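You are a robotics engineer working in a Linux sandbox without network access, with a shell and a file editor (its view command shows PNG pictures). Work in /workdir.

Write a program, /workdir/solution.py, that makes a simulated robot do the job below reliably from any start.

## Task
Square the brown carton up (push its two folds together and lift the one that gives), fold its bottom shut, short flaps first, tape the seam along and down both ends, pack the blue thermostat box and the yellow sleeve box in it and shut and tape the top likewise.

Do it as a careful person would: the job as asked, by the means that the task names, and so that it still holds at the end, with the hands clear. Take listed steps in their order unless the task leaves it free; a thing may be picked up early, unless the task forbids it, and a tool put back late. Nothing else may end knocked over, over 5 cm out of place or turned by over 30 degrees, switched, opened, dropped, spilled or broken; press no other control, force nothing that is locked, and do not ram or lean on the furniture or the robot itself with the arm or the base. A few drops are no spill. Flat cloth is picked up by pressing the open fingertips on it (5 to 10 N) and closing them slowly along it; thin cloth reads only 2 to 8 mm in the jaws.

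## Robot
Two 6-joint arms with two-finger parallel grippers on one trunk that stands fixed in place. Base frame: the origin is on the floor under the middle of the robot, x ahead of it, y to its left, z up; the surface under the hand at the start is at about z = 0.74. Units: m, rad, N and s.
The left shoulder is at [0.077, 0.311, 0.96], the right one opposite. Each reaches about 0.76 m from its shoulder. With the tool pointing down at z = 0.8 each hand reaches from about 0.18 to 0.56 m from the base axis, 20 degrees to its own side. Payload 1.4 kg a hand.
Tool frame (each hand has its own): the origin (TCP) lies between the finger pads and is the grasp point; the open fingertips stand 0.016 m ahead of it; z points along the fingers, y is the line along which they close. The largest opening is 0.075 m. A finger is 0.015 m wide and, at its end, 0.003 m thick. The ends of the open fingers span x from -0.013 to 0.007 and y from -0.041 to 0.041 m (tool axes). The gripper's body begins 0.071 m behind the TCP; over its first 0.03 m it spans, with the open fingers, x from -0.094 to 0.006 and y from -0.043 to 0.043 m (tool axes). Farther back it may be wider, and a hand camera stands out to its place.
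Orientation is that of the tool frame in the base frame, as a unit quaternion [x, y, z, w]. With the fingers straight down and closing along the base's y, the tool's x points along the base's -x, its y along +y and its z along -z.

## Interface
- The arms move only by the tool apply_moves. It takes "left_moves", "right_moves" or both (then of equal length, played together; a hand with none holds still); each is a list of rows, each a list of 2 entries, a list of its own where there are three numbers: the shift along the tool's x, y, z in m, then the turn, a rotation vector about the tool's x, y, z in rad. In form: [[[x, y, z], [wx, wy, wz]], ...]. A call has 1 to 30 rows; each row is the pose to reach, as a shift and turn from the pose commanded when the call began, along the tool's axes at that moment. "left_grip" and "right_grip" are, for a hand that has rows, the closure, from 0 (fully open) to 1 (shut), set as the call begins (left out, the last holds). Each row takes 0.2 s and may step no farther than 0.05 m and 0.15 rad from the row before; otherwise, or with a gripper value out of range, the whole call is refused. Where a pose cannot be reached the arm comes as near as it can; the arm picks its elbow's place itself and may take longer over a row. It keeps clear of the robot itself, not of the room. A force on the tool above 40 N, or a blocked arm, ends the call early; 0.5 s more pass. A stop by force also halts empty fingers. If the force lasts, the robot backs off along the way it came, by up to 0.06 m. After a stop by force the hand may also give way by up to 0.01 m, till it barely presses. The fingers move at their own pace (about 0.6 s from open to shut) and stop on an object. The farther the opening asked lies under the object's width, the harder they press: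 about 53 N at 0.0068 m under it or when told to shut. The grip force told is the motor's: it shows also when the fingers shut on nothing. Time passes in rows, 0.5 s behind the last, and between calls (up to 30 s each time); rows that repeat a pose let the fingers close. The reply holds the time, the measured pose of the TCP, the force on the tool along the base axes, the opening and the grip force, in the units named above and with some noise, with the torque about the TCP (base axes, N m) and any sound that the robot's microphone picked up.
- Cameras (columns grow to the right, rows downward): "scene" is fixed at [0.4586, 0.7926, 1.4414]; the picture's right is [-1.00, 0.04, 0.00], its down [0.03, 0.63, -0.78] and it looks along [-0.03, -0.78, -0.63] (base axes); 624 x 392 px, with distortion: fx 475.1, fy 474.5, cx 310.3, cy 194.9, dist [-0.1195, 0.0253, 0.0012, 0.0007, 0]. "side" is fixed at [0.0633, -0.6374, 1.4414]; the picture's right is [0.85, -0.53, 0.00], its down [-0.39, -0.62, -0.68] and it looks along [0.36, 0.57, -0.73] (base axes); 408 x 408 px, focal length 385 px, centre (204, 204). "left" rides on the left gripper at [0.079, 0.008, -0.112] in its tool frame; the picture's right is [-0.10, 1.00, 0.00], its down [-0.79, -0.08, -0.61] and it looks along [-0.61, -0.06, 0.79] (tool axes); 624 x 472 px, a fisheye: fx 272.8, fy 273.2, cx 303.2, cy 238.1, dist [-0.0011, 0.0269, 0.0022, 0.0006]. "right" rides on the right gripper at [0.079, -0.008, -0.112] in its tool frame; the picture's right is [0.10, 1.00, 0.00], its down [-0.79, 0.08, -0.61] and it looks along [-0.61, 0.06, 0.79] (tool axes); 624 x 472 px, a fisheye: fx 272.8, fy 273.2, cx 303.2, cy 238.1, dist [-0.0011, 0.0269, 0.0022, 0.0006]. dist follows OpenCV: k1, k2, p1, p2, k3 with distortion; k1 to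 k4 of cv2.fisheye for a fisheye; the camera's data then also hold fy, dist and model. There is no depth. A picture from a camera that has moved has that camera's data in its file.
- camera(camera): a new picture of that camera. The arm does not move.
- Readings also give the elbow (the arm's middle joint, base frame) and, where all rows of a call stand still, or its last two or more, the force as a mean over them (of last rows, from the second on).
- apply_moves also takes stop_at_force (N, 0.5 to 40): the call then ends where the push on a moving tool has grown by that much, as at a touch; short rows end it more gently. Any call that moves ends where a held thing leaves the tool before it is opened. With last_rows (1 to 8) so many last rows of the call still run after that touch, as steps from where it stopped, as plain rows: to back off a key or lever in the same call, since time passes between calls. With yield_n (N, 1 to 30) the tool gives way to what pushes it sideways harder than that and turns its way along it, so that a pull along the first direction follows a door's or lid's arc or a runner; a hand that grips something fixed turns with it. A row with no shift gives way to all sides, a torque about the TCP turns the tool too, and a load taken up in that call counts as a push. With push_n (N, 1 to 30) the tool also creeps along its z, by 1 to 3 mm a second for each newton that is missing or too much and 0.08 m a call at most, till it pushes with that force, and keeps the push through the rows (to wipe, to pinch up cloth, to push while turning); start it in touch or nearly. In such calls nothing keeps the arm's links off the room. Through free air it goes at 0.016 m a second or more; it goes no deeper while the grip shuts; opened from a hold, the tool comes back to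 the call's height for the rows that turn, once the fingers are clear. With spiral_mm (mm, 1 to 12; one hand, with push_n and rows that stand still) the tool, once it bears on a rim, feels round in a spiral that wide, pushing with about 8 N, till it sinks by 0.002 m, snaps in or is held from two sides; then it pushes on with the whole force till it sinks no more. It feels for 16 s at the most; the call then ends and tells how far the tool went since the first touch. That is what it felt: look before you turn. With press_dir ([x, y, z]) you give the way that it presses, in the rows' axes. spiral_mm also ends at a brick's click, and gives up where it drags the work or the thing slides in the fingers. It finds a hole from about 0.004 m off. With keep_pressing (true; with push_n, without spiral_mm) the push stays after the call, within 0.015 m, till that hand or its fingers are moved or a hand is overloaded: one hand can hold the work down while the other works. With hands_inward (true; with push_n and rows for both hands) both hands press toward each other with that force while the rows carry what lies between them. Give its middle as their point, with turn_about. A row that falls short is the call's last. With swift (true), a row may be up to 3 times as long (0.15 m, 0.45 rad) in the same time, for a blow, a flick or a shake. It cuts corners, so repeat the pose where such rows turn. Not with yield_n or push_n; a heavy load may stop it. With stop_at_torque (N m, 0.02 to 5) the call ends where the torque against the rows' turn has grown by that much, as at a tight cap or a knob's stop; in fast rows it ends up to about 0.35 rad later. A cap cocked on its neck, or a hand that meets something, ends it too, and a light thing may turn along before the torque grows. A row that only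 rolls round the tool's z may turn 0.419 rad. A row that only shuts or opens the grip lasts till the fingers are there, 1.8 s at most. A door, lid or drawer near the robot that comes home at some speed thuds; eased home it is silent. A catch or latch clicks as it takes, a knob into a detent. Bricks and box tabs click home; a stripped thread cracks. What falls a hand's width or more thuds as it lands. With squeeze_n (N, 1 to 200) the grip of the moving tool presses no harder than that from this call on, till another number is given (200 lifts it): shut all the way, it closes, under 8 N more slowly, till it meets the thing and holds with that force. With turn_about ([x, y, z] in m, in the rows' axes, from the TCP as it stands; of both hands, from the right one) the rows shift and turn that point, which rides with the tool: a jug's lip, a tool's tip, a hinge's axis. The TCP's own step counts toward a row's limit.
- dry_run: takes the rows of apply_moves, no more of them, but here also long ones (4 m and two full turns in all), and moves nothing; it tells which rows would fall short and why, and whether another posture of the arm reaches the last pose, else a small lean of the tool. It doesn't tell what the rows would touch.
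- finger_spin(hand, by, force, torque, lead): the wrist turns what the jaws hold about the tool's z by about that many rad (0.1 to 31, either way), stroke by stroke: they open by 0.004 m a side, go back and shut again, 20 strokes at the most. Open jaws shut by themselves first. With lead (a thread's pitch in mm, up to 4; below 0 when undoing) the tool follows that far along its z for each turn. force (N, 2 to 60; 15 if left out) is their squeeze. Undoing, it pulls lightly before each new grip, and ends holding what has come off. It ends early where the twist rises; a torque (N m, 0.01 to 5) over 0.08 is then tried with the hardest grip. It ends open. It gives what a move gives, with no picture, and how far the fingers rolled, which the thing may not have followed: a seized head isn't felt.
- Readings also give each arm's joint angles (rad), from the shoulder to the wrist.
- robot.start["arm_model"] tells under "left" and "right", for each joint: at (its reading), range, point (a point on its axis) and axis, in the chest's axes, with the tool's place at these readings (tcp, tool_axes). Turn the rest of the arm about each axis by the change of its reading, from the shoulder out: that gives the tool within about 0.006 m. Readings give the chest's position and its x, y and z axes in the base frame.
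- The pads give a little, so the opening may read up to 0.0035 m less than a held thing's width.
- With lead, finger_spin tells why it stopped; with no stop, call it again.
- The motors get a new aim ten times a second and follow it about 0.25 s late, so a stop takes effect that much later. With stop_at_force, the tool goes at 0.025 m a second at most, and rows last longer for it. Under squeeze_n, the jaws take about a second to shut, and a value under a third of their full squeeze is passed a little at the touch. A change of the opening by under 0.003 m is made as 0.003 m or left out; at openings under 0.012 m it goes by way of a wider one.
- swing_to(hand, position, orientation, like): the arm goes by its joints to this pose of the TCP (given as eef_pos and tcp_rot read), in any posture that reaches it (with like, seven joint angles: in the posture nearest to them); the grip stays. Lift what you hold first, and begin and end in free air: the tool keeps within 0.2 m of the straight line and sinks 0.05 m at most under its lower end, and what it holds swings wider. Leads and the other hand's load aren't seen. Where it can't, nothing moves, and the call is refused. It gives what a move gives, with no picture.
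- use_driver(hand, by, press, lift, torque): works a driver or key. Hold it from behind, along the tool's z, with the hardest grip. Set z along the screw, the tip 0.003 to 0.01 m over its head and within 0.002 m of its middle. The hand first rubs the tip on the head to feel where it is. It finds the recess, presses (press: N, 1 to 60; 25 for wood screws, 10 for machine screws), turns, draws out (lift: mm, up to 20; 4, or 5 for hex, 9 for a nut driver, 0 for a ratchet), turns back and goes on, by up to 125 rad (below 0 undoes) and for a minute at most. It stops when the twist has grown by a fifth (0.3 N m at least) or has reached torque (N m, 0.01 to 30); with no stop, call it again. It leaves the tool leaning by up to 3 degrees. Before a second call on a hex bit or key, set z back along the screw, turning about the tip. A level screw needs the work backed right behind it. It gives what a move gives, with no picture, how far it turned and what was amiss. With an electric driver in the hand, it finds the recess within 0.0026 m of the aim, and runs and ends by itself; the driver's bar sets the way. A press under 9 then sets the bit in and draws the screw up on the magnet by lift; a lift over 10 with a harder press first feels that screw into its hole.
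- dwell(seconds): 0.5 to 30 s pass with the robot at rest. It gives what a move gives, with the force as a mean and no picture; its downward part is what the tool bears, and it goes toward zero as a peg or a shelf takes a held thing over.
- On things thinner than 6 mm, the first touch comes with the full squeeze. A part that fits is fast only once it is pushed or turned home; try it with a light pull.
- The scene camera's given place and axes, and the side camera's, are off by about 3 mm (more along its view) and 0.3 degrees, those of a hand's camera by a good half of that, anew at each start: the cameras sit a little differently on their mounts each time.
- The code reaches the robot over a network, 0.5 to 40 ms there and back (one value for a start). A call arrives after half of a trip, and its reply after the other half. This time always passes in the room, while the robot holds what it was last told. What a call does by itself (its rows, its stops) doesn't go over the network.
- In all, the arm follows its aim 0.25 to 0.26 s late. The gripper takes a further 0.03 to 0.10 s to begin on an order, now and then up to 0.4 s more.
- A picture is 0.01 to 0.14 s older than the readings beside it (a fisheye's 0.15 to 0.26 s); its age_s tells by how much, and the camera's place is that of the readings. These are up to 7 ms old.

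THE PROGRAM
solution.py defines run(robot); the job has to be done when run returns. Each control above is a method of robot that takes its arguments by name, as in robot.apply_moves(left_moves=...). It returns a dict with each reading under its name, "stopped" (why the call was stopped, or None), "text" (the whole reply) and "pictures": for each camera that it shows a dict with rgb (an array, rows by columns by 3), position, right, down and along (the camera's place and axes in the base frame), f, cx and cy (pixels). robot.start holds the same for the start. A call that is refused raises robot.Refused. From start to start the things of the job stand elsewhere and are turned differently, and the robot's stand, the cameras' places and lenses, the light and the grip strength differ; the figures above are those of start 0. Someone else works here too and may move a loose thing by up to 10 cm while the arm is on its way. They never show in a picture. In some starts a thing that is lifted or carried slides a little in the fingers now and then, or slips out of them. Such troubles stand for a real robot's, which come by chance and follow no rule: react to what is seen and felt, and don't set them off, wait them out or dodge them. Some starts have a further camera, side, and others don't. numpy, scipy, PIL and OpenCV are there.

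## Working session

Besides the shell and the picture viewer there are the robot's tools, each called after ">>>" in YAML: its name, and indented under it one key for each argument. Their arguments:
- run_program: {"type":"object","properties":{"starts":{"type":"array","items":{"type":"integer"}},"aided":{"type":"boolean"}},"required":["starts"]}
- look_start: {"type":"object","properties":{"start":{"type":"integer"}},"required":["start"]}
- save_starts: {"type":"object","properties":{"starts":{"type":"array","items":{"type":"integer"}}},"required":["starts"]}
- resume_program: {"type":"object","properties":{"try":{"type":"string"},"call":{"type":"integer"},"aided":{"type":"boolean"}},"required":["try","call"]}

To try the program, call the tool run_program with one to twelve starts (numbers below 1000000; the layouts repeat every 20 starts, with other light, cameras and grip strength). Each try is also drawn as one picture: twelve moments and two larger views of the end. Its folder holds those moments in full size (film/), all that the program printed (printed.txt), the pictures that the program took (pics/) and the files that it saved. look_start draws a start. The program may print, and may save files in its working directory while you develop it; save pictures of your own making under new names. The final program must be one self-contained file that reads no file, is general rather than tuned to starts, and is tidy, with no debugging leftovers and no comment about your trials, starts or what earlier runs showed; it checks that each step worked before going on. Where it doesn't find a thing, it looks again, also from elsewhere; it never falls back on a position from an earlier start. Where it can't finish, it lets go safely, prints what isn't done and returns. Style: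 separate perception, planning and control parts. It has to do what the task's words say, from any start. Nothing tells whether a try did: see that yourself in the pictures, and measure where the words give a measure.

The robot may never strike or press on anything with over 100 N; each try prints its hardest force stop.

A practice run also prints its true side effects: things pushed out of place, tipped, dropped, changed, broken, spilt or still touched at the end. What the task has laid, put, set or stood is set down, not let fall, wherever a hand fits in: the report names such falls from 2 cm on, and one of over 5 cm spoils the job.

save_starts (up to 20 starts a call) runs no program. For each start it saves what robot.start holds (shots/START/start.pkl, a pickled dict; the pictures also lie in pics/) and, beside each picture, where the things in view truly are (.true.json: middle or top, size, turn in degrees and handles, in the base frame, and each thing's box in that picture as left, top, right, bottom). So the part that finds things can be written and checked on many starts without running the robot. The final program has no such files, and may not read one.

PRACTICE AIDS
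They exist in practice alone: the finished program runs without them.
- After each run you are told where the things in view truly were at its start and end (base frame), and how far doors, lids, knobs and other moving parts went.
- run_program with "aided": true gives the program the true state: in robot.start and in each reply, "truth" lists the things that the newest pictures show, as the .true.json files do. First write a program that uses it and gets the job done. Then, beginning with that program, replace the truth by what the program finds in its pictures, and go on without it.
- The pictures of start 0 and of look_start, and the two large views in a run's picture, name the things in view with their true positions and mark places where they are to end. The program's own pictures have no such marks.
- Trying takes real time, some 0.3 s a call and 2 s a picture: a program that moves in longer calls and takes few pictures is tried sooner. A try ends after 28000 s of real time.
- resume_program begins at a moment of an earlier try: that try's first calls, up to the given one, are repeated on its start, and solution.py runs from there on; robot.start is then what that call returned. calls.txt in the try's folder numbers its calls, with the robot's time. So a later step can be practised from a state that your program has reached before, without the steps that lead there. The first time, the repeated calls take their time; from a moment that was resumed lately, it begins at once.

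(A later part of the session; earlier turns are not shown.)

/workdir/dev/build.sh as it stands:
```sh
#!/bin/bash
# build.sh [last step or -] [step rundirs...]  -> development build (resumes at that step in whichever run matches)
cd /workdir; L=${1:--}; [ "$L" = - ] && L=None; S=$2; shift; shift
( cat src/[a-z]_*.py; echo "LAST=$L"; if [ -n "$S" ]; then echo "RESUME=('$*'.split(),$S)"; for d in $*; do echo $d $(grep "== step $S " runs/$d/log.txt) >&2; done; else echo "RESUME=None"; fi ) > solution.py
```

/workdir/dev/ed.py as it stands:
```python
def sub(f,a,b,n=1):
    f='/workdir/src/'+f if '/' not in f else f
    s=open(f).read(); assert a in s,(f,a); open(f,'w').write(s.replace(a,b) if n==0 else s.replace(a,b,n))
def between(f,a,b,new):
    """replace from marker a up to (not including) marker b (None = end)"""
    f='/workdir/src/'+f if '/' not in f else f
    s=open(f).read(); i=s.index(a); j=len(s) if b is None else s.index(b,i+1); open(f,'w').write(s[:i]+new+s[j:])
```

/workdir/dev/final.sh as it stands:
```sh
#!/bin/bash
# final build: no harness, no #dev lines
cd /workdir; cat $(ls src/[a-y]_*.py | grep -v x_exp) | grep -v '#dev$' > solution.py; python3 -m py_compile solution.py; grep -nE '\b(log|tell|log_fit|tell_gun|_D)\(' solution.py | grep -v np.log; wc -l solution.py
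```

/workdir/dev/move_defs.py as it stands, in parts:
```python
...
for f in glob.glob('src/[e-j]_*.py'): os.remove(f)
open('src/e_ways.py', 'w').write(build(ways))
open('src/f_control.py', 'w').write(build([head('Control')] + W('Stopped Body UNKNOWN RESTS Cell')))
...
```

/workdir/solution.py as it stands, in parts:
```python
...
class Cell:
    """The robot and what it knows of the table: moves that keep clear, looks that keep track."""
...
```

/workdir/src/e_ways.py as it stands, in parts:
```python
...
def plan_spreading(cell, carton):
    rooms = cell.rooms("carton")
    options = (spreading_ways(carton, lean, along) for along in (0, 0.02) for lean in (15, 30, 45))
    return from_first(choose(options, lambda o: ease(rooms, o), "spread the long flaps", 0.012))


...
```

```bash
cd /workdir && cat src/h_carton.py src/y_run.py src/z_dev.py
```

```text
# ---------------------------------------------------------------------------------------------
# Steps: squaring the carton up, moving it and turning it over
# ---------------------------------------------------------------------------------------------

def slide_into_place(cell):
    """Drags the flat carton, with a fingertip of each hand, to where it can be worked on."""
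    body, goal = cell.body, flat_place(cell)
    for allowed in (0.02, 0.025, 0.035):
        if cell.things["carton"].moved_from(goal) < allowed:
            return
        _, ways = cell.approach("carton", plan_sliding, goal)
        cell.expect(goal)
        body.move(step=0.012, rest=2, **{hand: way[:3] for hand, way in ways.items()})
        body.move(step=0.012, rest=2, **{hand: way[3:-2] for hand, way in ways.items()})
        body.move(rest=3, **{hand: way[-2:] for hand, way in ways.items()})
        cell.look("carton")
    if cell.things["carton"].moved_from(goal) > 0.04:
        raise Trouble("the flat carton does not slide")


def feel_for_table(cell):
    """Sets the fingertips on the table beside the folds. Returns the carton and its folds."""
    body, (carton, folds) = cell.body, cell.approach("carton", plan_opening)
    beside = folds.chord(carton.wall) * Y + [0, -0.018, 0.0042]
    touches = {"left": folds.left(out=0.018, down=2), "right": folds.edge("right", beside, -2 * Z)}
    body.move(step=0.012, rest=3, **{hand: [p, p.raised(-0.005)] for hand, p in touches.items()})
    folds.lag = {hand: body.pose(hand).p[2] - pose.p[2] for hand, pose in touches.items()}
    log('lag', folds.lag) #dev
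    if max(folds.lag.values()) > 0.005:
        body.move(rest=2, **{hand: [pose.raised(0.06)] for hand, pose in touches.items()})
        for name in [*BOXES, "tape gun"]:
            cell.look(name)
        raise Trouble("something lies in the way beside the carton")
    return carton, folds


def close_in_on_folds(cell, folds, wall):
    """The right fingertip tries over again until it bears at just the height of its fold. A hand
    that presses on the table reads 3 mm lower than it is."""
    body, height, lack = cell.body, folds.right(wall).p[2] + 0.003, 0.0015
    body.move(step=0.005, left=[folds.left(0, 0.01, 1)])
    for _ in range(4):
        folds.lag["right"] += np.clip(lack, -0.0025, 0.0025)
        body.move(step=0.005, rest=2, left=[folds.left(0, 0.002, 2)],
                  right=[folds.right(wall, out=0.018), folds.right(wall, out=0.008)])
        body.move(step=0.005, rest=2, **folds.squeezing([wall], 6))
        lack = height - body.pose("right").p[2]
        log('@@ lack', lack * 1e3) #dev
        if abs(lack) < 0.0012:
            return


def open_carton(cell):
    """Pushes the flat carton's two folds together and lifts the right one as it gives."""
    flat, folds = feel_for_table(cell)
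    body, wall, rest = cell.body, 40, flat.wall
    cell.expect(flat, flat.sheared(25.0, "near"))
    close_in_on_folds(cell, folds, flat.wall)
    with suppress(Stopped):
        body.move(step=0.008, rest=2, **folds.squeezing(np.linspace(flat.wall, wall, 6), 8))
        for push in (11, 14, 17, 20, 24):
            if folds.outside(wall, body.pose("right")) > 0.008:
                body.move(step=0.004, rest=3, **folds.squeezing([wall], push))
    tell('half'); log(folds.outside(wall, body.pose("right"))) #dev
    opened = cell.measure([flat.sheared(wall, "near")], cell.eyes.take("scene", *HANDS), 0.01, 5)
    if opened and opened.wall > 25:
        body.move(step=0.015, **folds.squeezing(np.linspace(wall, 85, 6), 3))
        wall, rest = 85, 36.0
    body.move(step=0.02, **folds.squeezing(np.linspace(wall, rest - 2, 6), 1))
    body.move(rest=2, left=[folds.left(out=0.025).raised(0.02)],
              right=[folds.right(rest, out=0.03), folds.right(rest, out=0.04).raised(0.02)])
    cell.expect(flat.sheared(max(rest, 10.0), "near"))
    cell.look("carton")


def crease_walls(cell):
    """Takes the raised fold on until the walls are bent well past square, since they spring back.
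    The left fingertip keeps the carton from sliding until the wall leans over it. The right jaws
    give way as the fold widens between them."""
    body, (carton, folds) = cell.body, cell.approach("carton", plan_creasing_walls)
    cell.expect(carton.sheared(64.0, "near"))
    body.grip(["right"], AJAR, squeeze=14, rows=3)
    way_in = [folds.astride(carton.wall, out=out).raised(up)
              for out, up in ((0.05, 0.02), (0.014, 0.007))]
    body.move(step=0.01,
              left=[folds.left(out=0.02).raised(0.012), folds.left(out=0.008), folds.left(down=3)],
              right=way_in + [folds.astride(wall, 2) for wall in np.linspace(carton.wall, 110, 8)])
    tell('110') #dev
    body.move(step=0.008, rest=4, right=[folds.astride(wall, 3) for wall in (117, 124, 131)],
              left=[folds.left(out=out).raised(0.4 * out) for out in (0, 0.015, 0.06)])
    tell('far') #dev
    body.move(step=0.02, rest=2, left=[folds.left(out=0.1).raised(0.08)],
              right=[folds.astride(wall) for wall in np.linspace(132, 58, 8)]
              + [folds.astride(58).backed(0.06)])
    cell.look("carton")


def make_room_for_folds(cell):
    clear_the_table(cell)
    if cell.things["carton"].moved_from(flat_place(cell)) > 0.04:
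        slide_into_place(cell)
    if not out_of_the_way(cell.things["tape gun"].base):
        lay_gun_ready(cell)


def square_up(cell):
    """Walls that spring back far have not been bent enough to stay square."""
    for wanted in (60, 58, 55, 52):
        if cell.things["carton"].wall < 5:
            make_room_for_folds(cell)
        if cell.things["carton"].wall < 15:
            open_carton(cell)
        if cell.things["carton"].wall >= 15:
            crease_walls(cell)
        if cell.things["carton"].wall > wanted:
            return
    raise Trouble("the carton has not opened")


def pinch_card(cell, hand):
    """Shuts a hand on a flap. Returns whether it has it."""
    cell.engaged.add(hand)
    cell.body.grip([hand], 1, rows=6)
    return 0.0012 < cell.body.opening[hand] < 0.012


def release_card(cell, hand):
    """Opens a hand on a flap and draws it off along its fingers."""
    body = cell.body
    pose = body.pose(hand)
    body.move(grip=AJAR, rest=3, **{hand: [pose]})
    body.move(step=0.012, rest=2, **{hand: [pose.backed(0.06)]})
    cell.engaged.discard(hand)


def stand_up(cell):
    """Takes the lying carton by its upper flap and stands it on its far end. The hand holds on."""
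    body = cell.body
    _, (goal, way) = cell.approach("carton", plan_standing_up, grip=0)
    body.grip(["right"], 0, rows=1)
    body.move(step=0.01, right=way[:2])
    cell.engaged.add("right")
    body.move(step=0.02, grip=1, right=way[2:3])
    if not pinch_card(cell, "right"):
        raise Trouble("the upper flap is not between the fingers")
    cell.expect(goal)
    body.move(step=0.012, turn=2.5, right=way[3:], rest=3)
    body.relax("right")
    tell('stood') #dev


def draw_into_place(cell):
    """Takes the standing carton by its far flap and slides it into its place. The hand holds on."""
    _, (goal, way) = cell.approach("carton", plan_drawing_in, grip=0)
    cell.body.move(step=0.01, right=way[:2])
    if not pinch_card(cell, "right"):
        raise Trouble("the far flap is not between the fingers")
    cell.expect(goal)
    cell.body.move(step=0.01, turn=2.5, rest=3, right=way[2:])


def true_up(cell):
    """While the right hand holds the far flap, the left fingertip pushes the near wall along until
    the carton stays square."""
    body, (carton, style) = cell.body, cell.approach("carton", plan_truing, eyes=HANDS)
    for goal in (96.0, 100.0, 108.0, 116.0):
        if carton.wall > 95:
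            back = carton.base.R[:, 1] * WIDTH * cos(carton.wall)
            cell.expect(carton.sheared(90.0, "near"))
            body.move(step=0.006, rest=2, right=[body.pose("right").shifted(back)])
        elif carton.wall < 86:
            cell.expect(carton.sheared(90.0, "far"))
            body.move(step=0.01, rest=3, left=truing_way(carton, goal, style))
            tell(f'pushed {goal:.0f}') #dev
            way_back = truing_way(carton.sheared(75, "far"), goal, style)[::-1]
            body.move(step=0.012, rest=2, left=way_back)
        else:
            break
        carton = cell.look("carton")
    release_card(cell, "right")
    tell('free') #dev
    if abs(carton.wall - 90) > 8:
        raise Trouble("the carton does not stay square")


def stand_bottom_up(cell):
    (stand_up if cell.things["carton"].lying else draw_into_place)(cell)
    true_up(cell)


def squeeze_along(cell, plan, goal, *arguments, others=()):
    """Takes the carton between two fingertips to a goal. Returns what it has become, which may
    also be one of the others."""
    body, (_, ways) = cell.body, cell.approach("carton", plan, goal, *arguments)
    cell.expect(goal, *others)
    body.move(step=0.006, rest=2, **{hand: way[:3] for hand, way in ways.items()})
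    body.move(step=0.01, turn=3, rest=2, **{hand: way[3:-2] for hand, way in ways.items()})
    tell('rolled') #dev
    body.move(step=0.008, rest=2, **{hand: way[-2:] for hand, way in ways.items()})
    return cell.look("carton")


def shift(cell, **place):
    """Slides the upright carton to a place, unless it is about there."""
    goal = drawn_back(cell, cell.things["carton"].but(**place))
    if goal.moved_from(cell.things["carton"]) > 0.025:
        squeeze_along(cell, plan_shifting, goal)


def bring_to_hand(cell):
    """Sees to it that the carton stands square, and where its flaps can be folded."""
    carton, place = cell.things["carton"], STANDING_PLACES[0]
    if carton.upright:
        shift(cell, **PACKING_PLACE)
    elif carton.near > BENT:
        shift(cell, x=place.x, y=place.y, yaw=place.yaw)
    elif abs(carton.wall - 90) > 8 or carton.moved_from(place) > 0.045:
        cell.rest("left")
        stand_bottom_up(cell)


def turn_over(cell):
    """Rolls the carton from its top flaps onto its side, and from there onto its taped bottom."""
    carton = cell.things["carton"]
    lying = drawn_back(cell, Carton(lying=True, under=90.0, x=0.43, y=-0.05))
    upright = drawn_back(cell, Carton(under=90.0, x=0.42, y=-0.05))
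    goal = drawn_back(cell, upright.but(**PACKING_PLACE))
    if carton.under < 45:
        carton = squeeze_along(cell, plan_rolling, lying, lying, [-0.04, 0, -0.009],
                               [0.04, 0, 0.009], others=[upright])
    if carton.lying:
        carton = squeeze_along(cell, plan_rolling, goal, upright, [0, 0, 0.033], [0, 0, 0.033])
    if not carton.upright:
        raise Trouble("the carton has not rolled over")


# ---------------------------------------------------------------------------------------------
# The job: its order, and what is done when a step fails
# ---------------------------------------------------------------------------------------------

def back_off(cell, hand):
    """Draws a hand back, as far as may be along its fingers, until it is clear of everything."""
    body = cell.body
    if hand in cell.engaged and body.opening[hand] > 0.0012:
        with suppress(Trouble):
            release_card(cell, hand)
    cell.engaged.discard(hand)
    room, bare_room = cell.room(hand), cell.room(hand)
    bare_room.blocks = []
    for _ in range(8):
        if room.gap(body.q[hand]) > 0.012:
            return
        pose = body.pose(hand)
        ways = [pose.backed(0.035).raised(0.005), pose.backed(0.02).raised(0.02), pose.raised(0.03)]
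        if cell.held[hand] and cell.held[hand].name == "tape gun":
            ways.reverse()
        body.move(step=0.012, **{hand: [choose(
            ways, lambda way: ease({hand: bare_room}, {hand: [way]}), "draw back", 0.008, -1)]})


def free_hands(cell):
    """Breaks off what the hands are doing. They let the carton go and set down what they hold."""
    cell.body.adrift.update(HANDS)
    for hand in HANDS:
        if cell.held[hand] and not holds(cell, hand):
            cell.lost[cell.held[hand].name] = hand
            let_go(cell, hand, 0.5)
    for hand in HANDS:
        with suppress(Stopped):
            cell.body.relax(hand)
    for hand in HANDS[::-1]:
        with suppress(Trouble):
            back_off(cell, hand)
    for hand in HANDS:
        if cell.held[hand] and cell.taken_from[hand].p[2] > TABLE + CARD:
            cell.taken_from[hand] = on_table(*SLOTS[0])
        if cell.held[hand]:
            put(cell, hand, cell.taken_from[hand])


def find_lost(cell, name, hand):
    thing, found = cell.things[name], None
    cell.unknown = [UNKNOWN]
    if name in BOXES and cell.things["carton"].upright:
        go_over_carton(cell, 0.12)
        found = find_inside(cell, thing)
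    cell.things[name] = found or cell.seek(thing.fallen(), (hand,), 0.2, 180)
    cell.unknown = []


def recover(cell):
    """Frees the hands and finds out how things stand. If they were at work on the carton, they keep
    off all of the space that it may fill until it has been seen again."""
    cartons = [thing for thing in cell.alternatives if thing.name == "carton"]
    touched = bool(cell.engaged or cartons)
    if touched:
        cell.expect(cell.things["carton"].sprung(), *cell.alternatives)
        cell.unknown = [carton.hull() for carton in cartons + [cell.things["carton"]]]
    free_hands(cell)
    if touched:
        cell.rest(*HANDS)
        cell.look("carton")
        cell.unknown = []
    for name in list(cell.lost):
        find_lost(cell, name, cell.lost[name])
        del cell.lost[name]


def clear_hands(cell):
    cell.rest(*HANDS)


JOB = {"finding the things": [survey, calibrate, find_things],
       "squaring the carton up": [clear_the_table, slide_into_place, square_up, stand_bottom_up],
       "folding the bottom shut": [crease_short_flaps, fold_flaps],
       "taping the bottom": [tape_seam],
       "packing the boxes": [turn_over, pack],
       "folding the top shut": [crease_short_flaps, fold_flaps],
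       "taping the top": [tape_seam],
       "putting the tape gun back": [put_gun_back],
       "taking the hands clear": [clear_hands]}
ATTEMPTS = 6


def do_step(cell, step):
    for attempt in range(ATTEMPTS):
        try:
            if attempt:
                recover(cell)
            return step(cell)
        except Trouble as trouble:
            log('!! retry', trouble) #dev
            if attempt == ATTEMPTS - 1:
                raise


def lay_down_here(cell):
    """Sets what could not be taken to its place down right under the hand."""
    for hand in filter(cell.held.get, HANDS):
        base = cell.body.pose(hand) @ cell.held[hand].base
        set_down(cell, hand, on_table(*base.p[:2], base.yaw))


def give_up(cell):
    """Leaves the table as safe and tidy as it still can be."""
    for step in (free_hands, lay_down_here, recover, put_gun_back, free_hands, clear_hands):
        with suppress(Exception):
            step(cell)


def run(robot):
    cell, to_do = Cell(robot), list(JOB)
    try:
        while to_do:
            for step in JOB[to_do[0]]:
                do_step(cell, step)
            del to_do[0]
    except Exception as error:
        print(f"Stopped: {error}. Not done: {', '.join(to_do)}.")
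        give_up(cell)


# ---- development harness
import pickle as _pk, time as _time, traceback as _tb, os as _os
np.set_printoptions(precision=3, suppress=True, linewidth=170, legacy='1.25')
_LOG = open('log.txt', 'w'); _JL = open('joints.txt', 'w'); _D = dict(k=0, truth={}, fresh=set(), t0=_time.time(), nfit=0, clock=0)
def log(*a): print(*[round(x, 3) if isinstance(x, float) else x for x in a], file=_LOG, flush=True)
class _Robot:
    def __init__(s, r): s._r = r; s.Refused = r.Refused; s.start = r.start; _note(r.start)
    def __getattr__(s, name):
        def call(**a):
            _D['k'] += 1; r = getattr(s._r, name)(**a)
            if name != 'camera': _D['fresh'] = set(); _D['clock'] = r.get('clock', 0)
            else: r['pictures'][a['camera']]['call'] = _D['k']
            _note(r); return r
        return call
def _note(r):
    for t in r.get('truth') or []:
        n = t['name'].replace('brown carton ', ''); _D['truth'][n] = t; _D['fresh'].add(n)
def log_move(body, rows, r):
    o = f" [{_D['k']}] t={r.get('clock', 0):.0f}"
    for h in rows:
        a, m = body.aims[h], body.readings[h]
        if h + '_moment' in r and 'mock' not in _os.getcwd(): print(_D['k'], int(h == 'right'), int(bool(body.carried[h])), *IDEAL[h].joints(a), *body.q[h], *r[h + '_wrist_force'], *r[h + '_moment'], file=_JL, flush=True)
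        o += f" {h[0]} {body.pose(h).p} e{np.round((m.p - a.p) * 1e3)} {a.apart(m)[1]:.1f}d F{np.round(r[h + '_wrist_force'])} w{body.opening[h]:.3f}"
    log(o)
    extra = [l for l in r['text'].split('\n') if l and not l.startswith(('clock', 'left_', 'right_', 'chest', 'left joints', 'right joints', 'stops so far'))]
    if extra: log('   TEXT', str(extra)[:200])
def _true(thing):
    T, F = _D['truth'], _D['fresh']
    if thing.name != 'carton':
        n = 'red tape gun' if thing.name == 'tape gun' else thing.name
        if n not in F: return ''
        t = T[n]; c = thing.base @ (Z * t['size'][2] / 2); o = f"err {np.round((c - t['centre']) * 1e3)} yaw {wrap(thing.base.yaw - t['yaw'], 180):.1f} tilt {t['tilt']}"
        if 'handles' in t: o += f" handle {np.round((thing.base @ [-.0933, -.017, .029] - t['handles'][0]) * 1e3)}"
        return o
    W = {k: w.p for k, (_, w) in thing.walls().items()}; o = ''
    for n in ('brown carton', 'back wall', 'left wall', 'right wall'):
        if n in F:
            c = np.array(T[n]['centre']); k = min(W, key=lambda k: np.linalg.norm(W[k] - c)); o += f" {k[0]}{np.round((W[k] - c) * 1e3).astype(int)}"
    return o + ' | ' + ' '.join('%s=%.0f' % (''.join(w[0] for w in k.split()), T[k]['now']) for k in sorted(F) if 'now' in T[k] and (abs(T[k]['now']) > 4 and k not in ('back wall', 'right wall')))
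def tell(tag='', cam='scene'):
    if 'mock' in _os.getcwd(): return
    _D['robot'].camera(camera=cam); T, F = _D['truth'], _D['fresh']; c = T.get('brown carton', {}) if 'brown carton' in F else {}
    log(f"T [{_D['k']}] {tag}", c.get('centre'), c.get('yaw'), c.get('tilt'), ' '.join('%s=%.0f' % (''.join(w[0] for w in k.split()), T[k]['now']) for k in sorted(F) if 'now' in T[k] and (abs(T[k]['now']) > 2.5 and k not in ('back wall',))))
def tell_gun(carton, stage):
    if 'mock' in _os.getcwd(): return
    tell(stage); T = _D['truth']; t = T['red tape gun']
    if 'red tape gun' not in _D['fresh']: return
    c = np.array(t['centre']); d = c - t['handles'][0]; Q = Q0 = carton.rim.R @ rx(-stage[2]) @ NOSE_DOWN
    for _ in range(3): Q = from_rotvec(np.cross(unit(Q @ [.0933, .017, 0]), unit(d))) @ Q
    w = [np.array(T[k]['centre']) for k in ('left wall', 'right wall')]; m = carton.rim.inv() @ np.mean(w, axis=0)
    log('   roller', np.round((carton.rim.inv() @ (c + Q @ [.1415, -.05, 0])) * 1e3), 'tilt', np.round(carton.rim.R.T @ to_rotvec(Q @ Q0.T) / DEG, 1), 'carton', np.round((m + Z * HEIGHT / 2) * 1e3))
def log_fit(fit):
    t = fit.thing; _D['nfit'] += 1
    log(f"# [{_D['k']}] fit{_D['nfit']} {t.name[:6]} q={fit.quality:.2f}", ' '.join(f"{p.name[:2]}{m}/{s}" for p, m, s in zip(fit.pictures, fit.match, fit.seen)),
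        ' '.join(f"{k}={getattr(t, k):.3f}" if k in 'xyz' else f"{k}={getattr(t, k):.0f}" for k in fit.names), f"sd{max(fit.errors.get('x', 0), fit.errors.get('y', 0)) * 1e3:.1f}", _true(t))
    pics = [dict(name=p.name, data={k: v for k, v in p.data.items() if k != 'rgb'}, camera=p.camera, doubt=p.doubt, spheres=p.spheres, screens=p.screens, usable=np.packbits(p.usable > .5)) for p in fit.pictures]
    _dump(dict(thing=t, guess=fit.guess, doubts=dict(zip(fit.names, fit.scale)), pics=pics, cameras=fit.cameras, truth={k: _D['truth'][k] for k in _D['fresh']}), 'fit%d.pkl' % _D['nfit'])
class _P(_pk.Pickler):
    def persistent_id(s, o):
        if isinstance(o, _Robot): return 'robot'
        if isinstance(o, type) and globals().get(o.__name__) is o and o.__module__ == Pose.__module__: return o.__name__
        if o is IDEAL['left']: return 'left'
        if o is IDEAL['right']: return 'right'
class _U(_pk.Unpickler):
    def persistent_load(s, n): return _D.get('robot') if n == 'robot' else IDEAL[n] if n in IDEAL else globals()[n]
def _dump(o, f):
    with open(f, 'wb') as h: _P(h).dump(o)
STEPS = sum(JOB.values(), [])
def run(robot):
    robot = _D['robot'] = _Robot(robot); first = 0
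    if RESUME:
        r = robot._r.dwell(seconds=0.5); q = np.delete(r['left_joint angles'] + r['right_joint angles'], [2, 9]); first = RESUME[1]
        cell, _D['k'], _D['truth'] = min((_U(open('/workdir/runs/%s/step%d.pkl' % (d, first), 'rb')).load() for d in RESUME[0]),
                                         key=lambda c: np.abs(np.r_[c[0].body.q['left'], c[0].body.q['right']] - q).sum()); _D['k'] += 1
        cell.__dict__ = {**Cell(_pk.load(open('/workdir/shots/0/start.pkl', 'rb')) and type('R', (), dict(start=_pk.load(open('/workdir/shots/0/start.pkl', 'rb'))))).__dict__, **cell.__dict__}
    else: cell = Cell(robot)
    for i, step in enumerate(STEPS + [None]):
        if i < first: continue
        _dump((cell, _D['k'], _D['truth']), 'step%d.pkl' % i)
        log(f"== step {i} {getattr(step, '__name__', 'end')} at call {_D['k']} t={_D['clock']:.0f} real={_time.time() - _D['t0']:.0f}")
        if step is None or i == LAST: break
        try: do_step(cell, step) if 'do_step' in globals() else step(cell)
        except Exception as e:
            log('!!', repr(e), '' if isinstance(e, Trouble) else _tb.format_exc()); print('failed in', step.__name__, repr(e)[:100]); 'mock' in _os.getcwd() or give_up(cell); break
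    if 'mock' not in _os.getcwd():
        for c in ('scene', 'left', 'right'): robot.camera(camera=c)
```

```bash
cd /workdir && python3 - <<'E'
exec(open('dev/ed.py').read())
sub('e_ways.py',"for along in (0, 0.02) for lean in (15, 30, 45))","for lean in (45, 38) for along in (0, 0.02))")
E
dev/final.sh; awk 'length>100' solution.py; ls runs/x_jam; dev/build.sh 14 12 x_jam; sed -n 330,345p runs/103_start4004/calls.txt | cut -c1-150
```

```text
2941 solution.py
step12.pkl
330 618.1 s apply_moves
331 624.6 s apply_moves
332 624.6 s camera
333 624.6 s camera
334 624.7 s camera
335 624.9 s camera
336 629.3 s apply_moves
337 631.2 s apply_moves
338 634.6 s apply_moves
339 634.6 s camera
340 639.2 s apply_moves
341 643.0 s apply_moves
342 643.0 s camera
343 643.0 s camera
344 643.1 s camera
345 647.1 s apply_movesgrep: runs/x_jam/log.txt: No such file or directory
x_jam
```

>>> resume_program:
  try: "103_start4004"
  call: 339
  aided: true

```text
start 4004: the program ran to its end; ended at 637 s after 4 calls; force stops 0; side effects: pk thermostats broken; picture: runs/115_start4004/film.png
truly, at the start (base frame, m): brown carton middle [0.314, -0.172, 0.742], turned -84.0 degrees; blue thermostat box middle [0.305, 0.028, 0.76], turned -161.0 degrees; brown carton inside top [0.27, -0.177, 0.818], turned -84.0 degrees; yellow sleeve box middle [0.371, 0.174, 0.76], turned 172.0 degrees; brown carton back top flap middle [0.418, -0.312, 0.751], turned to 0.0 degrees (shut 90.0, open 0.0); brown carton back wall middle [0.33, -0.321, 0.751], turned to 178.0 degrees (shut 90.0, open 0.0); brown carton front top flap middle [0.403, -0.163, 0.742], turned to 0.0 degrees (shut 90.0, open 0.0); brown carton left top flap middle [0.396, -0.133, 0.748],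 turned to 0.0 degrees (shut 90.0, open 0.0); brown carton left wall middle [0.311, -0.142, 0.748], turned to 2.0 degrees (shut 90.0, open 0.0); brown carton right top flap middle [0.417, -0.342, 0.744], turned to -0.0 degrees (shut 90.0, open 0.0); brown carton right wall middle [0.333, -0.351, 0.744], turned to 2.0 degrees (shut 90.0, open 0.0); brown carton back bottom flap middle [0.241, -0.33, 0.751], turned to 0.0 degrees (shut 90.0, open 0.0); brown carton front bottom flap middle [0.226, -0.181, 0.742], turned to 0.0 degrees (shut 90.0, open 0.0); brown carton left bottom flap middle [0.227, -0.151, 0.748], turned to 0.0 degrees (shut 90.0, open 0.0); brown carton right bottom flap middle [0.248, -0.36, 0.744], turned to -0.0 degrees (shut 90.0, open 0.0); leaflet middle [0.586, -0.114, 0.873], turned -89.0 degrees
truly, at the end (base frame, m): brown carton middle [0.428, 0.017, 0.792], turned -69.0 degrees; blue thermostat box middle [0.356, -0.017, 0.767], turned 110.0 degrees; yellow sleeve box middle [0.356, -0.015, 0.807], turned 110.0 degrees; brown carton back top flap middle [0.285, -0.038, 0.881], turned to 1.3 degrees (shut 90.0, open 0.0); brown carton front top flap middle [0.425, 0.016, 0.881], turned to 5.1 degrees (shut 90.0, open 0.0); brown carton right top flap middle [0.394, -0.11, 0.877], turned to 0.7 degrees (shut 90.0, open 0.0); brown carton left top flap middle [0.318, 0.089, 0.877], turned to 1.2 degrees (shut 90.0, open 0.0); brown carton back wall middle [0.285, -0.038, 0.792], turned to 90.5 degrees (shut 90.0, open 0.0); brown carton right wall middle [0.394, -0.11, 0.792], turned to 89.5 degrees (shut 90.0, open 0.0); brown carton left wall middle [0.318, 0.089, 0.792], turned to 89.5 degrees (shut 90.0, open 0.0); brown carton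 back bottom flap middle [0.32, -0.025, 0.742], turned to 90.2 degrees (shut 90.0, open 0.0); brown carton front bottom flap middle [0.392, 0.004, 0.742], turned to 90.2 degrees (shut 90.0, open 0.0); brown carton right bottom flap middle [0.38, -0.075, 0.746], turned to 89.9 degrees (shut 90.0, open 0.0); brown carton left bottom flap middle [0.332, 0.054, 0.746], turned to 89.9 degrees (shut 90.0, open 0.0); leaflet middle [0.629, -0.11, 0.873], turned -85.0 degrees; red tape gun middle [0.358, -0.587, 0.769], turned 35.0 degrees
truly, parts that move: brown carton back top flap turns from 90 (shut) to 0 (open) degrees: 0 at the start, -0.9 to 3.1 on the way, 1.3 at the end; brown carton back wall turns from 90 (shut) to 0 (open) degrees: 178 at the start, 86.3 to 178 on the way, 90.5 at the end; brown carton front top flap turns from 90 (shut) to 0 (open) degrees: 0 at the start, 0 to 17.7 on the way, 5.1 at the end; brown carton left top flap turns from 90 (shut) to 0 (open) degrees: 0 at the start, -1 to 2.6 on the way, 1.2 at the end; brown carton left wall turns from 90 (shut) to 0 (open) degrees: 2 at the start, 2 to 93.7 on the way, 89.5 at the end; brown carton right top flap turns from 90 (shut) to 0 (open) degrees: -0 at the start, -0 to 1.2 on the way, 0.7 at the end; brown carton right wall turns from 90 (shut) to 0 (open) degrees: 2 at the start, 2 to 93.7 on the way, 89.5 at the end; brown carton back bottom flap turns from 90 (shut) to 0 (open) degrees: 0 at the start, -44.9 to 90.3 on the way, 90.2 at the end
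failed in crease_short_flaps AttributeError("'NoneType' object has no attribute 'Refused'")
```

```bash
cd /workdir && ls runs/115_start4004 runs/103_start4004 | head -40; cat runs/115_start4004/log.txt | tail -30; grep -rl "broken" runs/*/*.txt | head
```

```text
runs/103_start4004:
calls.txt
film
film.png
pics
printed.txt
solution.py

runs/115_start4004:
calls.txt
film
film.png
joints.txt
log.txt
pics
printed.txt
solution.py
step12.pkl
During handling of the above exception, another exception occurred:

Traceback (most recent call last):
  File "solution.py", line 3056, in run
    try: do_step(cell, step) if 'do_step' in globals() else step(cell)
         ~~~~~~~^^^^^^^^^^^^
  File "solution.py", line 2942, in do_step
    return step(cell)
  File "solution.py", line 2539, in crease_short_flaps
    carton, ways = cell.approach("carton", plan_creasing)
                   ~~~~~~~~~~~~~^^^^^^^^^^^^^^^^^^^^^^^^^
  File "solution.py", line 2067, in approach
    self.take_up(stances, grip)
    ~~~~~~~~~~~~^^^^^^^^^^^^^^^
  File "solution.py", line 1985, in take_up
    self.travel(hand, stances[hand], grip)
    ~~~~~~~~~~~^^^^^^^^^^^^^^^^^^^^^^^^^^^
  File "solution.py", line 1979, in travel
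    body.follow(hand, find_route(room, body.q[hand], q), grip)
    ~~~~~~~~~~~^^^^^^^^^^^^^^^^^^^^^^^^^^^^^^^^^^^^^^^^^^^^^^^
  File "solution.py", line 1928, in follow
    self.move(step=0.045, turn=8.3, rest=rest, grip=grip, **{hand: way})
    ~~~~~~~~~^^^^^^^^^^^^^^^^^^^^^^^^^^^^^^^^^^^^^^^^^^^^^^^^^^^^^^^^^^^
  File "solution.py", line 1863, in move
    ways = self._play(self._rows(ways, step, turn, rest), grip, **options)
  File "solution.py", line 1898, in _play
    except self.robot.Refused as refusal:
           ^^^^^^^^^^^^^^^^^^
AttributeError: 'NoneType' object has no attribute 'Refused'
```

View /workdir/runs/115_start4004/film.png

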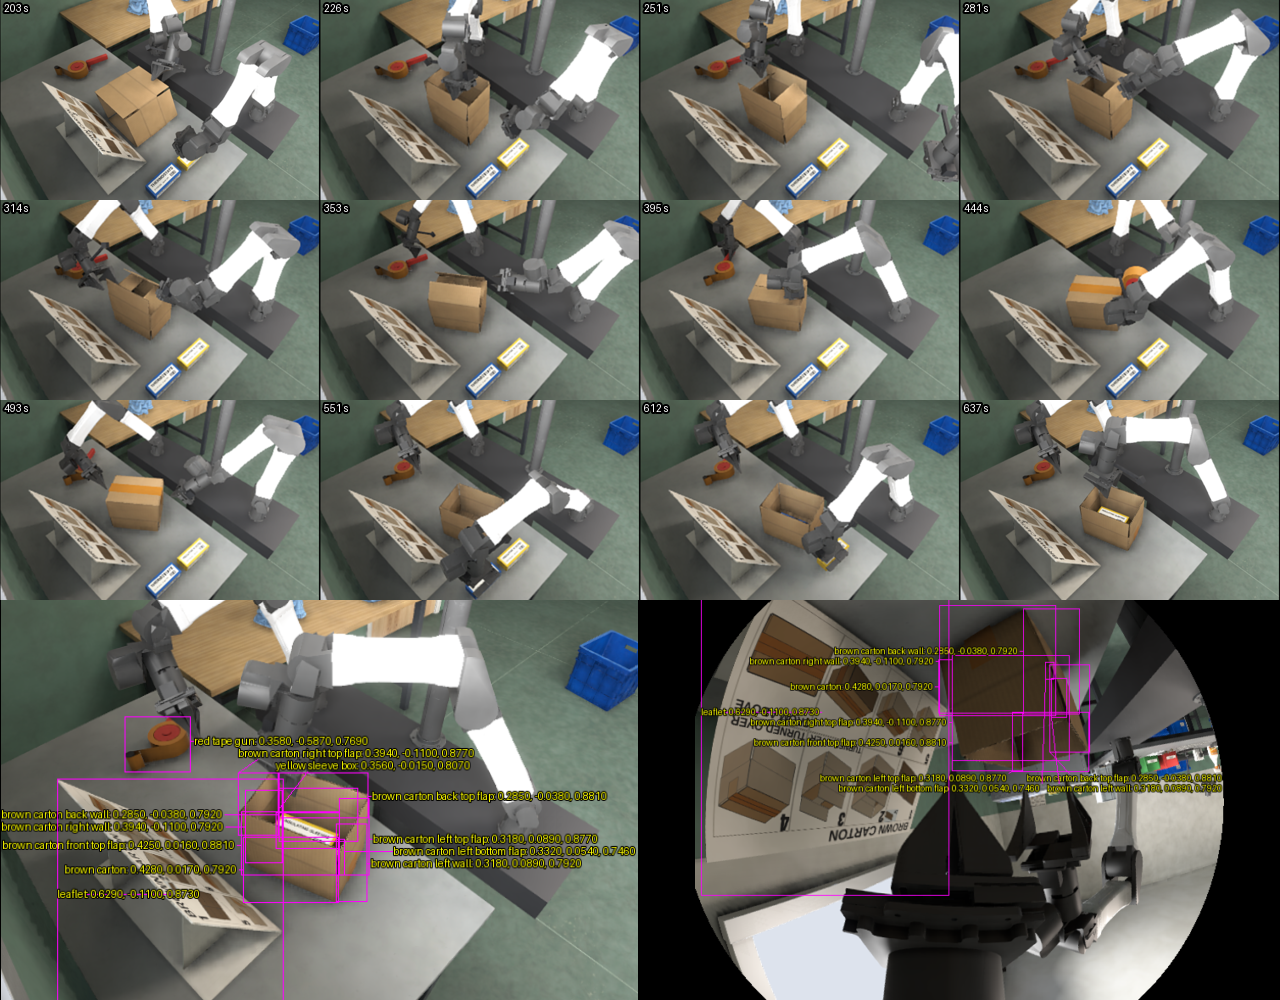

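```bash
cd /workdir && head -30 runs/115_start4004/log.txt | cut -c1-200; tail -6 runs/115_start4004/calls.txt; cat dev/probe_truth.py; cat dev/probe_text.py; grep -rhi "pk" shots/0/pics/*.true.json | head
```

```text
== step 12 crease_short_flaps at call 340 t=0 real=410
choose crease the short flaps  0.052
!! AttributeError("'NoneType' object has no attribute 'Refused'") Traceback (most recent call last):
  File "solution.py", line 1897, in _play
    reply = self.robot.apply_moves(**order)
            ^^^^^^^^^^^^^^^^^^^^^^
AttributeError: 'NoneType' object has no attribute 'apply_moves'

During handling of the above exception, another exception occurred:

Traceback (most recent call last):
  File "solution.py", line 3056, in run
    try: do_step(cell, step) if 'do_step' in globals() else step(cell)
         ~~~~~~~^^^^^^^^^^^^
  File "solution.py", line 2942, in do_step
    return step(cell)
  File "solution.py", line 2539, in crease_short_flaps
    carton, ways = cell.approach("carton", plan_creasing)
                   ~~~~~~~~~~~~~^^^^^^^^^^^^^^^^^^^^^^^^^
  File "solution.py", line 2067, in approach
    self.take_up(stances, grip)
    ~~~~~~~~~~~~^^^^^^^^^^^^^^^
  File "solution.py", line 1985, in take_up
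    self.travel(hand, stances[hand], grip)
    ~~~~~~~~~~~^^^^^^^^^^^^^^^^^^^^^^^^^^^
  File "solution.py", line 1979, in travel
    body.follow(hand, find_route(room, body.q[hand], q), grip)
    ~~~~~~~~~~~^^^^^^^^^^^^^^^^^^^^^^^^^^^^^^^^^^^^^^^^^^^^^^^
  File "solution.py", line 1928, in follow
    self.move(step=0.045, turn=8.3, rest=rest, grip=grip, **{hand: way})
338 633.1 s apply_moves
339 633.1 s camera
340 634.2 s dwell
341 637.1 s camera
342 637.2 s camera
343 637.2 s camera
def run(robot):
    r = robot.camera(camera='scene'); robot.camera(camera='right'); robot.camera(camera='left')
    try: robot.camera(camera='side')
    except Exception: pass
    s = robot.start
    print(s['right_eef_pos'], s['right_gripper_width'], s['right_wrist_force'])
    raise SystemExit('probe only')
def run(robot):
    print('\n'.join(l for l in robot.start['text'].split('\n') if not l.startswith(('chest','left_elbow','right_elbow','left_tcp','right_tcp')) and 'ruly' not in l and 'truth' not in l)[:1100])
    for c in ('scene','left','right'): robot.camera(camera=c)
    raise SystemExit('probe only')
```

```bash
cd /workdir && cat src/j_tape.py; grep -n "squeeze" src/b_things.py
```

```text
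# ---------------------------------------------------------------------------------------------
# Steps: the tape gun and the tape
# ---------------------------------------------------------------------------------------------

def move_gun(cell, place):
    take(cell, "right", "tape gun", plan_gun_move, place)
    start, grasp = cell.taken_from["right"], cell.held["right"].base.inv()
    cell.body.move(step=0.012, turn=4, rest=2, right=[
        start.toward(place, share).raised(0.014) @ grasp for share in np.linspace(0, 1, 4)])
    set_down(cell, "right", place)


def turn_gun_over(cell):
    """Takes a gun that lies upside down by the end of its handle, so lightly that it swivels
    between the fingertips and hangs along them."""
    body, way = cell.body, take(cell, "right", "tape gun", plan_turning_over)
    body.grip(["right"], 1, 18)
    body.move(step=0.012, rest=2, right=way[1:])
    gun = cell.held["right"].but(rolled=180 - cell.held["right"].rolled)
    place = Pose(way[-1].p, cell.taken_from["right"].R) @ Pose(-gun.grasp(90, 1, HANDLE_END).p)
    cell.held["right"] = gun.at(way[-1].inv() @ place)
    cell.alternatives += let_go(cell, "right").fallen()
    body.move(step=0.02, rest=2, right=[hover(way[-1])])
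    cell.look("tape gun", ("right",))


def fetch_gun(cell):
    """Brings a gun that has fallen back to the right of the table, and the right way up."""
    for _ in range(8):
        gun = cell.things["tape gun"]
        if not gun.rolled and gun.y < -0.48 and max(
                gun_ease(cell, [gun.base], [grasp]) for grasp in MOVING_GRASPS) > -0.023:
            return
        spots = TURNING_SPOTS if gun.rolled else GUN_SPOTS
        if gun.rolled == 180 and any(gun.base.near(on_table(*spot), 0.02, 8) for spot in spots):
            turn_gun_over(cell)
        else:
            advance(cell, [gun], ("right", spots), ("right", STOPOVERS), ("left", HANDOVERS))
    raise Trouble("the tape gun cannot be fetched")


def lay_gun_ready(cell):
    cell.look("tape gun", ("right",))
    fetch_gun(cell)
    for _ in range(3):
        gun = cell.things["tape gun"]
        if out_of_the_way(gun.base) and gun_ease(cell, [gun.base], [WORKING_GRASP]) > 0.01:
            return
        move_gun(cell, ready_place(cell, gun))
    raise Trouble("the tape gun does not lie so that it can be used")


def put_gun_back(cell):
    if "tape gun" not in cell.homes:
        return
    fetch_gun(cell)
    place = home_place(cell)
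    for allowed in (0.012, 0.015, 0.02):
        if cell.things["tape gun"].base.near(place, allowed, 10):
            return
        move_gun(cell, place)
    raise Trouble("the tape gun is not back in its place")


FULL_TAIL, LEAST_TAIL, TAPE_CONTRAST = 0.047, 0.03, 0.12


def hold_flaps_shut(cell):
    """Presses both long flaps down with the left hand. Returns the styles of taping."""
    carton, (hold, keep) = cell.approach("carton", plan_holding, eyes=HANDS)
    stages = ((0.065, 0), (0.05, 2), (0.035, 6), (0.02, 10), (0.002, 13))
    way = [holding(carton, hold, *stage) for stage in stages]
    cell.engaged.add("left")
    cell.things["carton"] = carton.but(**dict.fromkeys(FLAPS, 90.0))
    cell.body.move(step=0.008, rest=3, left=way)
    log('held', cell.body.pose("left").p - way[-1].p) #dev
    if abs(cell.body.pose("left").p[2] - way[-1].p[2]) > 0.025:
        raise Trouble("the long flaps have not gone down flat")
    cell.look("carton")
    return hold, keep


def lay_tape(cell, hold, keep):
    """Rolls the tape up one end, along the seam and down the other end, and cuts it there."""
    body, carton = cell.body, cell.things["carton"]
    cell.travel("right", roller_way(carton, cell.held["right"], [WAITING])[0])
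    held = held_steady(cell, "right")

    def roll(path, step=0.005, rest=0):
        body.heard = ""
        body.move(step=step, turn=3, rest=rest, right=roller_way(carton, held, path))
        tell_gun(carton, path[-1]) #dev
        return body.heard

    roll([WAITING] + ONTO_FIRST_END[:1], 0.015)
    roll(ONTO_FIRST_END[1:], rest=3)
    if "rip" not in roll(UP_FIRST_END):
        raise Trouble("the tape does not catch on the carton")
    roll(FIRST_HALF, 0.006)
    off_the_seam = [holding(carton, hold, height) for height in (0.002, 0.025)]
    beside_it = [keeping(carton, keep, *stage) for stage in ((0.025, 0), (0.003, 0), (0.003, 10))]
    body.move(step=0.012, rest=2, left=off_the_seam + beside_it)
    roll(SECOND_HALF[:2])
    roll(SECOND_HALF[2:])
    if "snap" not in roll(CUTTING, rest=3):
        raise Trouble("the tape has not been cut")
    body.move(step=0.015, right=roller_way(carton, held, LEAVING))
    body.move(step=0.015, left=[keeping(carton, keep, 0.003),
                                keeping(carton, keep, 0.04).shifted(0.02 * carton.rim.R[:, 0])])
    cell.engaged.discard("left")


def tape_holds(cell, tail):
    """Whether the tape lies along the seam and reaches so far down both ends. Each hand looks at
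    its end, from low down and then, if that leaves a doubt, from above."""
    carton, pictures = cell.things["carton"], []
    cell.body.grip(HANDS, 1)
    for out, up in ((0.4, -0.13), (0.22, 0.2)):
        for hand, side in SIDE.items():
            end, place = carton.rim @ np.array([[0, side * LENGTH / 2, -0.03], [0, side * out, up]])
            with suppress(Trouble):
                pictures += cell.view(hand, end, place, near=0.14, steepness=15, aside=0.65)
        pictures += cell.eyes.take(*cell.eyes.fixed)
        carton = cell.things["carton"] = cell.measure([carton, carton.sprung()], pictures) or carton
        contrast = tape_contrast(carton, pictures, tail)
        log('tape', np.round(contrast * 100)) #dev
        if (contrast > TAPE_CONTRAST).all():
            break
    seen = np.isfinite(contrast)
    return carton.shut and seen.any() and (contrast[seen] > TAPE_CONTRAST).all()


def tape_seam(cell):
    """Lays a strip of tape. A seam that is shut already gets another only if it needs it."""
    again = cell.things["carton"].shut
    if again and tape_holds(cell, FULL_TAIL):
        return
    lay_gun_ready(cell)
    hold, keep = hold_flaps_shut(cell)
    place = take(cell, "right", "tape gun", plan_using_gun)
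    lift(cell, "right", 0.045)
    lay_tape(cell, hold, keep)
    put(cell, "right", place)
    if not tape_holds(cell, LEAST_TAIL if again else FULL_TAIL):
        raise Trouble("the tape does not stick all along")


# ---------------------------------------------------------------------------------------------
# Steps: packing
# ---------------------------------------------------------------------------------------------

def go_over_carton(cell, grip=None):
    carton, ways = cell.approach("carton", plan_going_in, grip=grip, eyes=HANDS)
    if any(cell.barred("left", cell.body.arms["left"].joints(pose)) for pose in ways["left"]):
        cell.rest("right")
    return carton


def find_inside(cell, box):
    """The box as it lies in the carton, if the left hand sees it there from above."""
    pictures = cell.eyes.take("left")
    guess = box.at(cell.things["carton"].base @ Pose(Z * floor(cell), rz(90)))
    guess, scores = search(guess, pictures, 0.05, 50)
    log('inside', scores) #dev
    return cell.measure([guess], pictures, 0.01, 5) or guess if scores[0] > 0.25 else None


def take_from_inside(cell, name):
    """Lifts a box that has fallen into the carton. Returns whether the fingers have got it."""
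    carton, box = go_over_carton(cell, 0.05), cell.things[name]
    across = (carton.base.inv() @ box.base).p[0]
    if abs(across) > 0.025:
        return False
    way = way_in(carton, floor(cell) + 0.038, np.clip(across, -0.015, 0.015))
    cell.body.move(step=0.008, rest=2, left=way)
    grasp = box.base.inv() @ way[-1]
    got = close_on(cell, "left", name, Pose(grasp.p * [1, 0, 1], rz(180) @ DOWN))
    cell.body.move(step=0.012, rest=2, left=way[2::-1])
    return got


def lower_into_carton(cell):
    """Sets the box in the left hand down in the middle of the carton, on the one before."""
    carton = go_over_carton(cell)
    lowest = held_steady(cell, "left").blocks()[0].corners()[:, 2].max()
    way = way_in(carton, floor(cell) + lowest - 0.002)
    cell.body.move(step=0.012, rest=3, left=way)
    tell('in') #dev
    if cell.body.pose("left").p[2] > way[-1].p[2] + 0.018:
        raise Trouble("a box does not go down into the carton")
    box = let_go(cell, "left", 0.12)
    cell.body.move(step=0.015, rest=2, left=way[2::-1])
    tell('out', 'left'); log(_D['truth'].get(box.name)) #dev
    if not find_inside(cell, box):
        cell.lost[box.name] = "left"
        raise Trouble(f"the {box.name} is not to be seen in the carton")


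def pack_box(cell, name):
    box = cell.things[name]
    if box.z > 0:
        take_from_inside(cell, name)
    else:
        if box.on_side or not possible(plan_packing, cell, box, "left"):
            shift(cell, x=0.365, y=-0.1, yaw=5.0)
            clear_the_table(cell)
        shift(cell, **PACKING_PLACE)
        middle = cell.things["carton"].rim.p
        cell.go_to_view("right", middle, middle + [0, -0.4, 0.22], near=0.38, far=0.5, steepness=20)
        take(cell, "left", name, plan_packing)
        lift(cell, "left", 0.035)
    if cell.held["left"]:
        lower_into_carton(cell)
    cell.packed.append(cell.things.pop(name).name)


def pack(cell):
    for name in BOXES:
        if name not in cell.packed:
            pack_box(cell, name)
67:    squeeze, weight, centre = 24, 2.0, Z * BOX_SIZE[2] / 2
111:    squeeze, weight, centre = 200, 5.0, np.array([0.018, 0, 0.029])
```

```bash
cd /workdir && sed -n 270,340p runs/103_start4004/calls.txt | awk '{printf "%s:%s%s ", $1,$2,substr($4,1,1)}'; echo; sed -n 270,340p runs/115_start4004/calls.txt | awk '{printf "%s:%s%s ", $1,$2,substr($4,1,1)}'; ls runs | tail -32 | tr '\n' ' '
```

```text
270:504.3a 271:510.9a 272:512.4a 273:515.0a 274:515.0c 275:515.1c 276:515.1c 277:520.5a 278:524.6a 279:524.7c 280:524.7c 281:524.8c 282:528.3a 283:534.8a 284:539.2a 285:541.9a 286:541.9c 287:542.0c 288:542.0c 289:545.3a 290:550.9a 291:550.9c 292:551.0c 293:554.8a 294:557.9a 295:560.5a 296:562.1a 297:563.0a 298:563.9a 299:568.6a 300:568.7c 301:568.7c 302:568.8c 303:569.0c 304:571.9a 305:571.9c 306:572.0c 307:572.0c 308:573.5a 309:577.5a 310:577.5c 311:577.6c 312:581.4a 313:584.5a 314:586.1a 315:590.6a 316:590.7c 317:590.7c 318:590.8c 319:591.0c 320:596.0a 321:597.5a 322:601.4a 323:601.5c 324:603.0a 325:609.4a 326:609.4c 327:609.4c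 328:613.2a 329:616.6a 330:618.1a 331:624.6a 332:624.6c 333:624.6c 334:624.7c 335:624.9c 336:629.3a 337:631.2a 338:634.6a 339:634.6c 340:639.2a 
270:504.3a 271:510.9a 272:512.4a 273:515.0a 274:515.0c 275:515.1c 276:515.1c 277:520.5a 278:524.6a 279:524.7c 280:524.7c 281:524.8c 282:528.3a 283:534.8a 284:539.2a 285:541.9a 286:541.9c 287:542.0c 288:542.0c 289:545.3a 290:550.9a 291:550.9c 292:551.0c 293:554.8a 294:557.9a 295:559.5a 296:561.0a 297:561.9a 298:562.9a 299:567.6a 300:567.6c 301:567.6c 302:567.7c 303:567.9c 304:570.8a 305:570.9c 306:570.9c 307:571.0c 308:572.4a 309:576.4a 310:576.4c 311:576.5c 312:580.3a 313:583.6a 314:585.2a 315:589.8a 316:589.8c 317:589.8c 318:589.9c 319:590.1c 320:595.1a 321:596.6a 322:600.6a 323:600.6c 324:602.1a 325:608.5a 326:608.5c 327:608.6c 328:612.4a 329:615.5a 330:617.0a 331:623.5a 332:623.5c 333:623.6c 334:623.6c 335:623.8c 336:628.2a 337:629.7a 338:633.1a 339:633.1c 340:634.2d 102_start3026 102_start3027 102_start3028 102_start3029 102_start3030 102_start3031 102_start3032 102_start3033 102_start3034 103_start4000 103_start4001 103_start4002 103_start4003 103_start4004 103_start4005 103_start4006 103_start4007 103_start4008 103_start4009 104_start4004 105_start4004 106_start4004 107_start4004 108_start4004 109_start4004 110_start3024 111_start3024 112_start3026 113_start3026 114_start3024 115_start4004 x_jam 
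```

```bash
cd /workdir && cp dev/probe_text.py solution.py && python3 - <<'E'
exec(open('dev/ed.py').read())
sub('z_dev.py',"    else: cell = Cell(robot)","        cell.body.robot = cell.eyes.robot = robot\n    else: cell = Cell(robot)")
E
grep -n "self.robot" src/c_see.py
```

```text
161:        self.robot, self.body = robot, body
168:        return [self.develop(name, self.robot.camera(camera=name)["pictures"][name])
```

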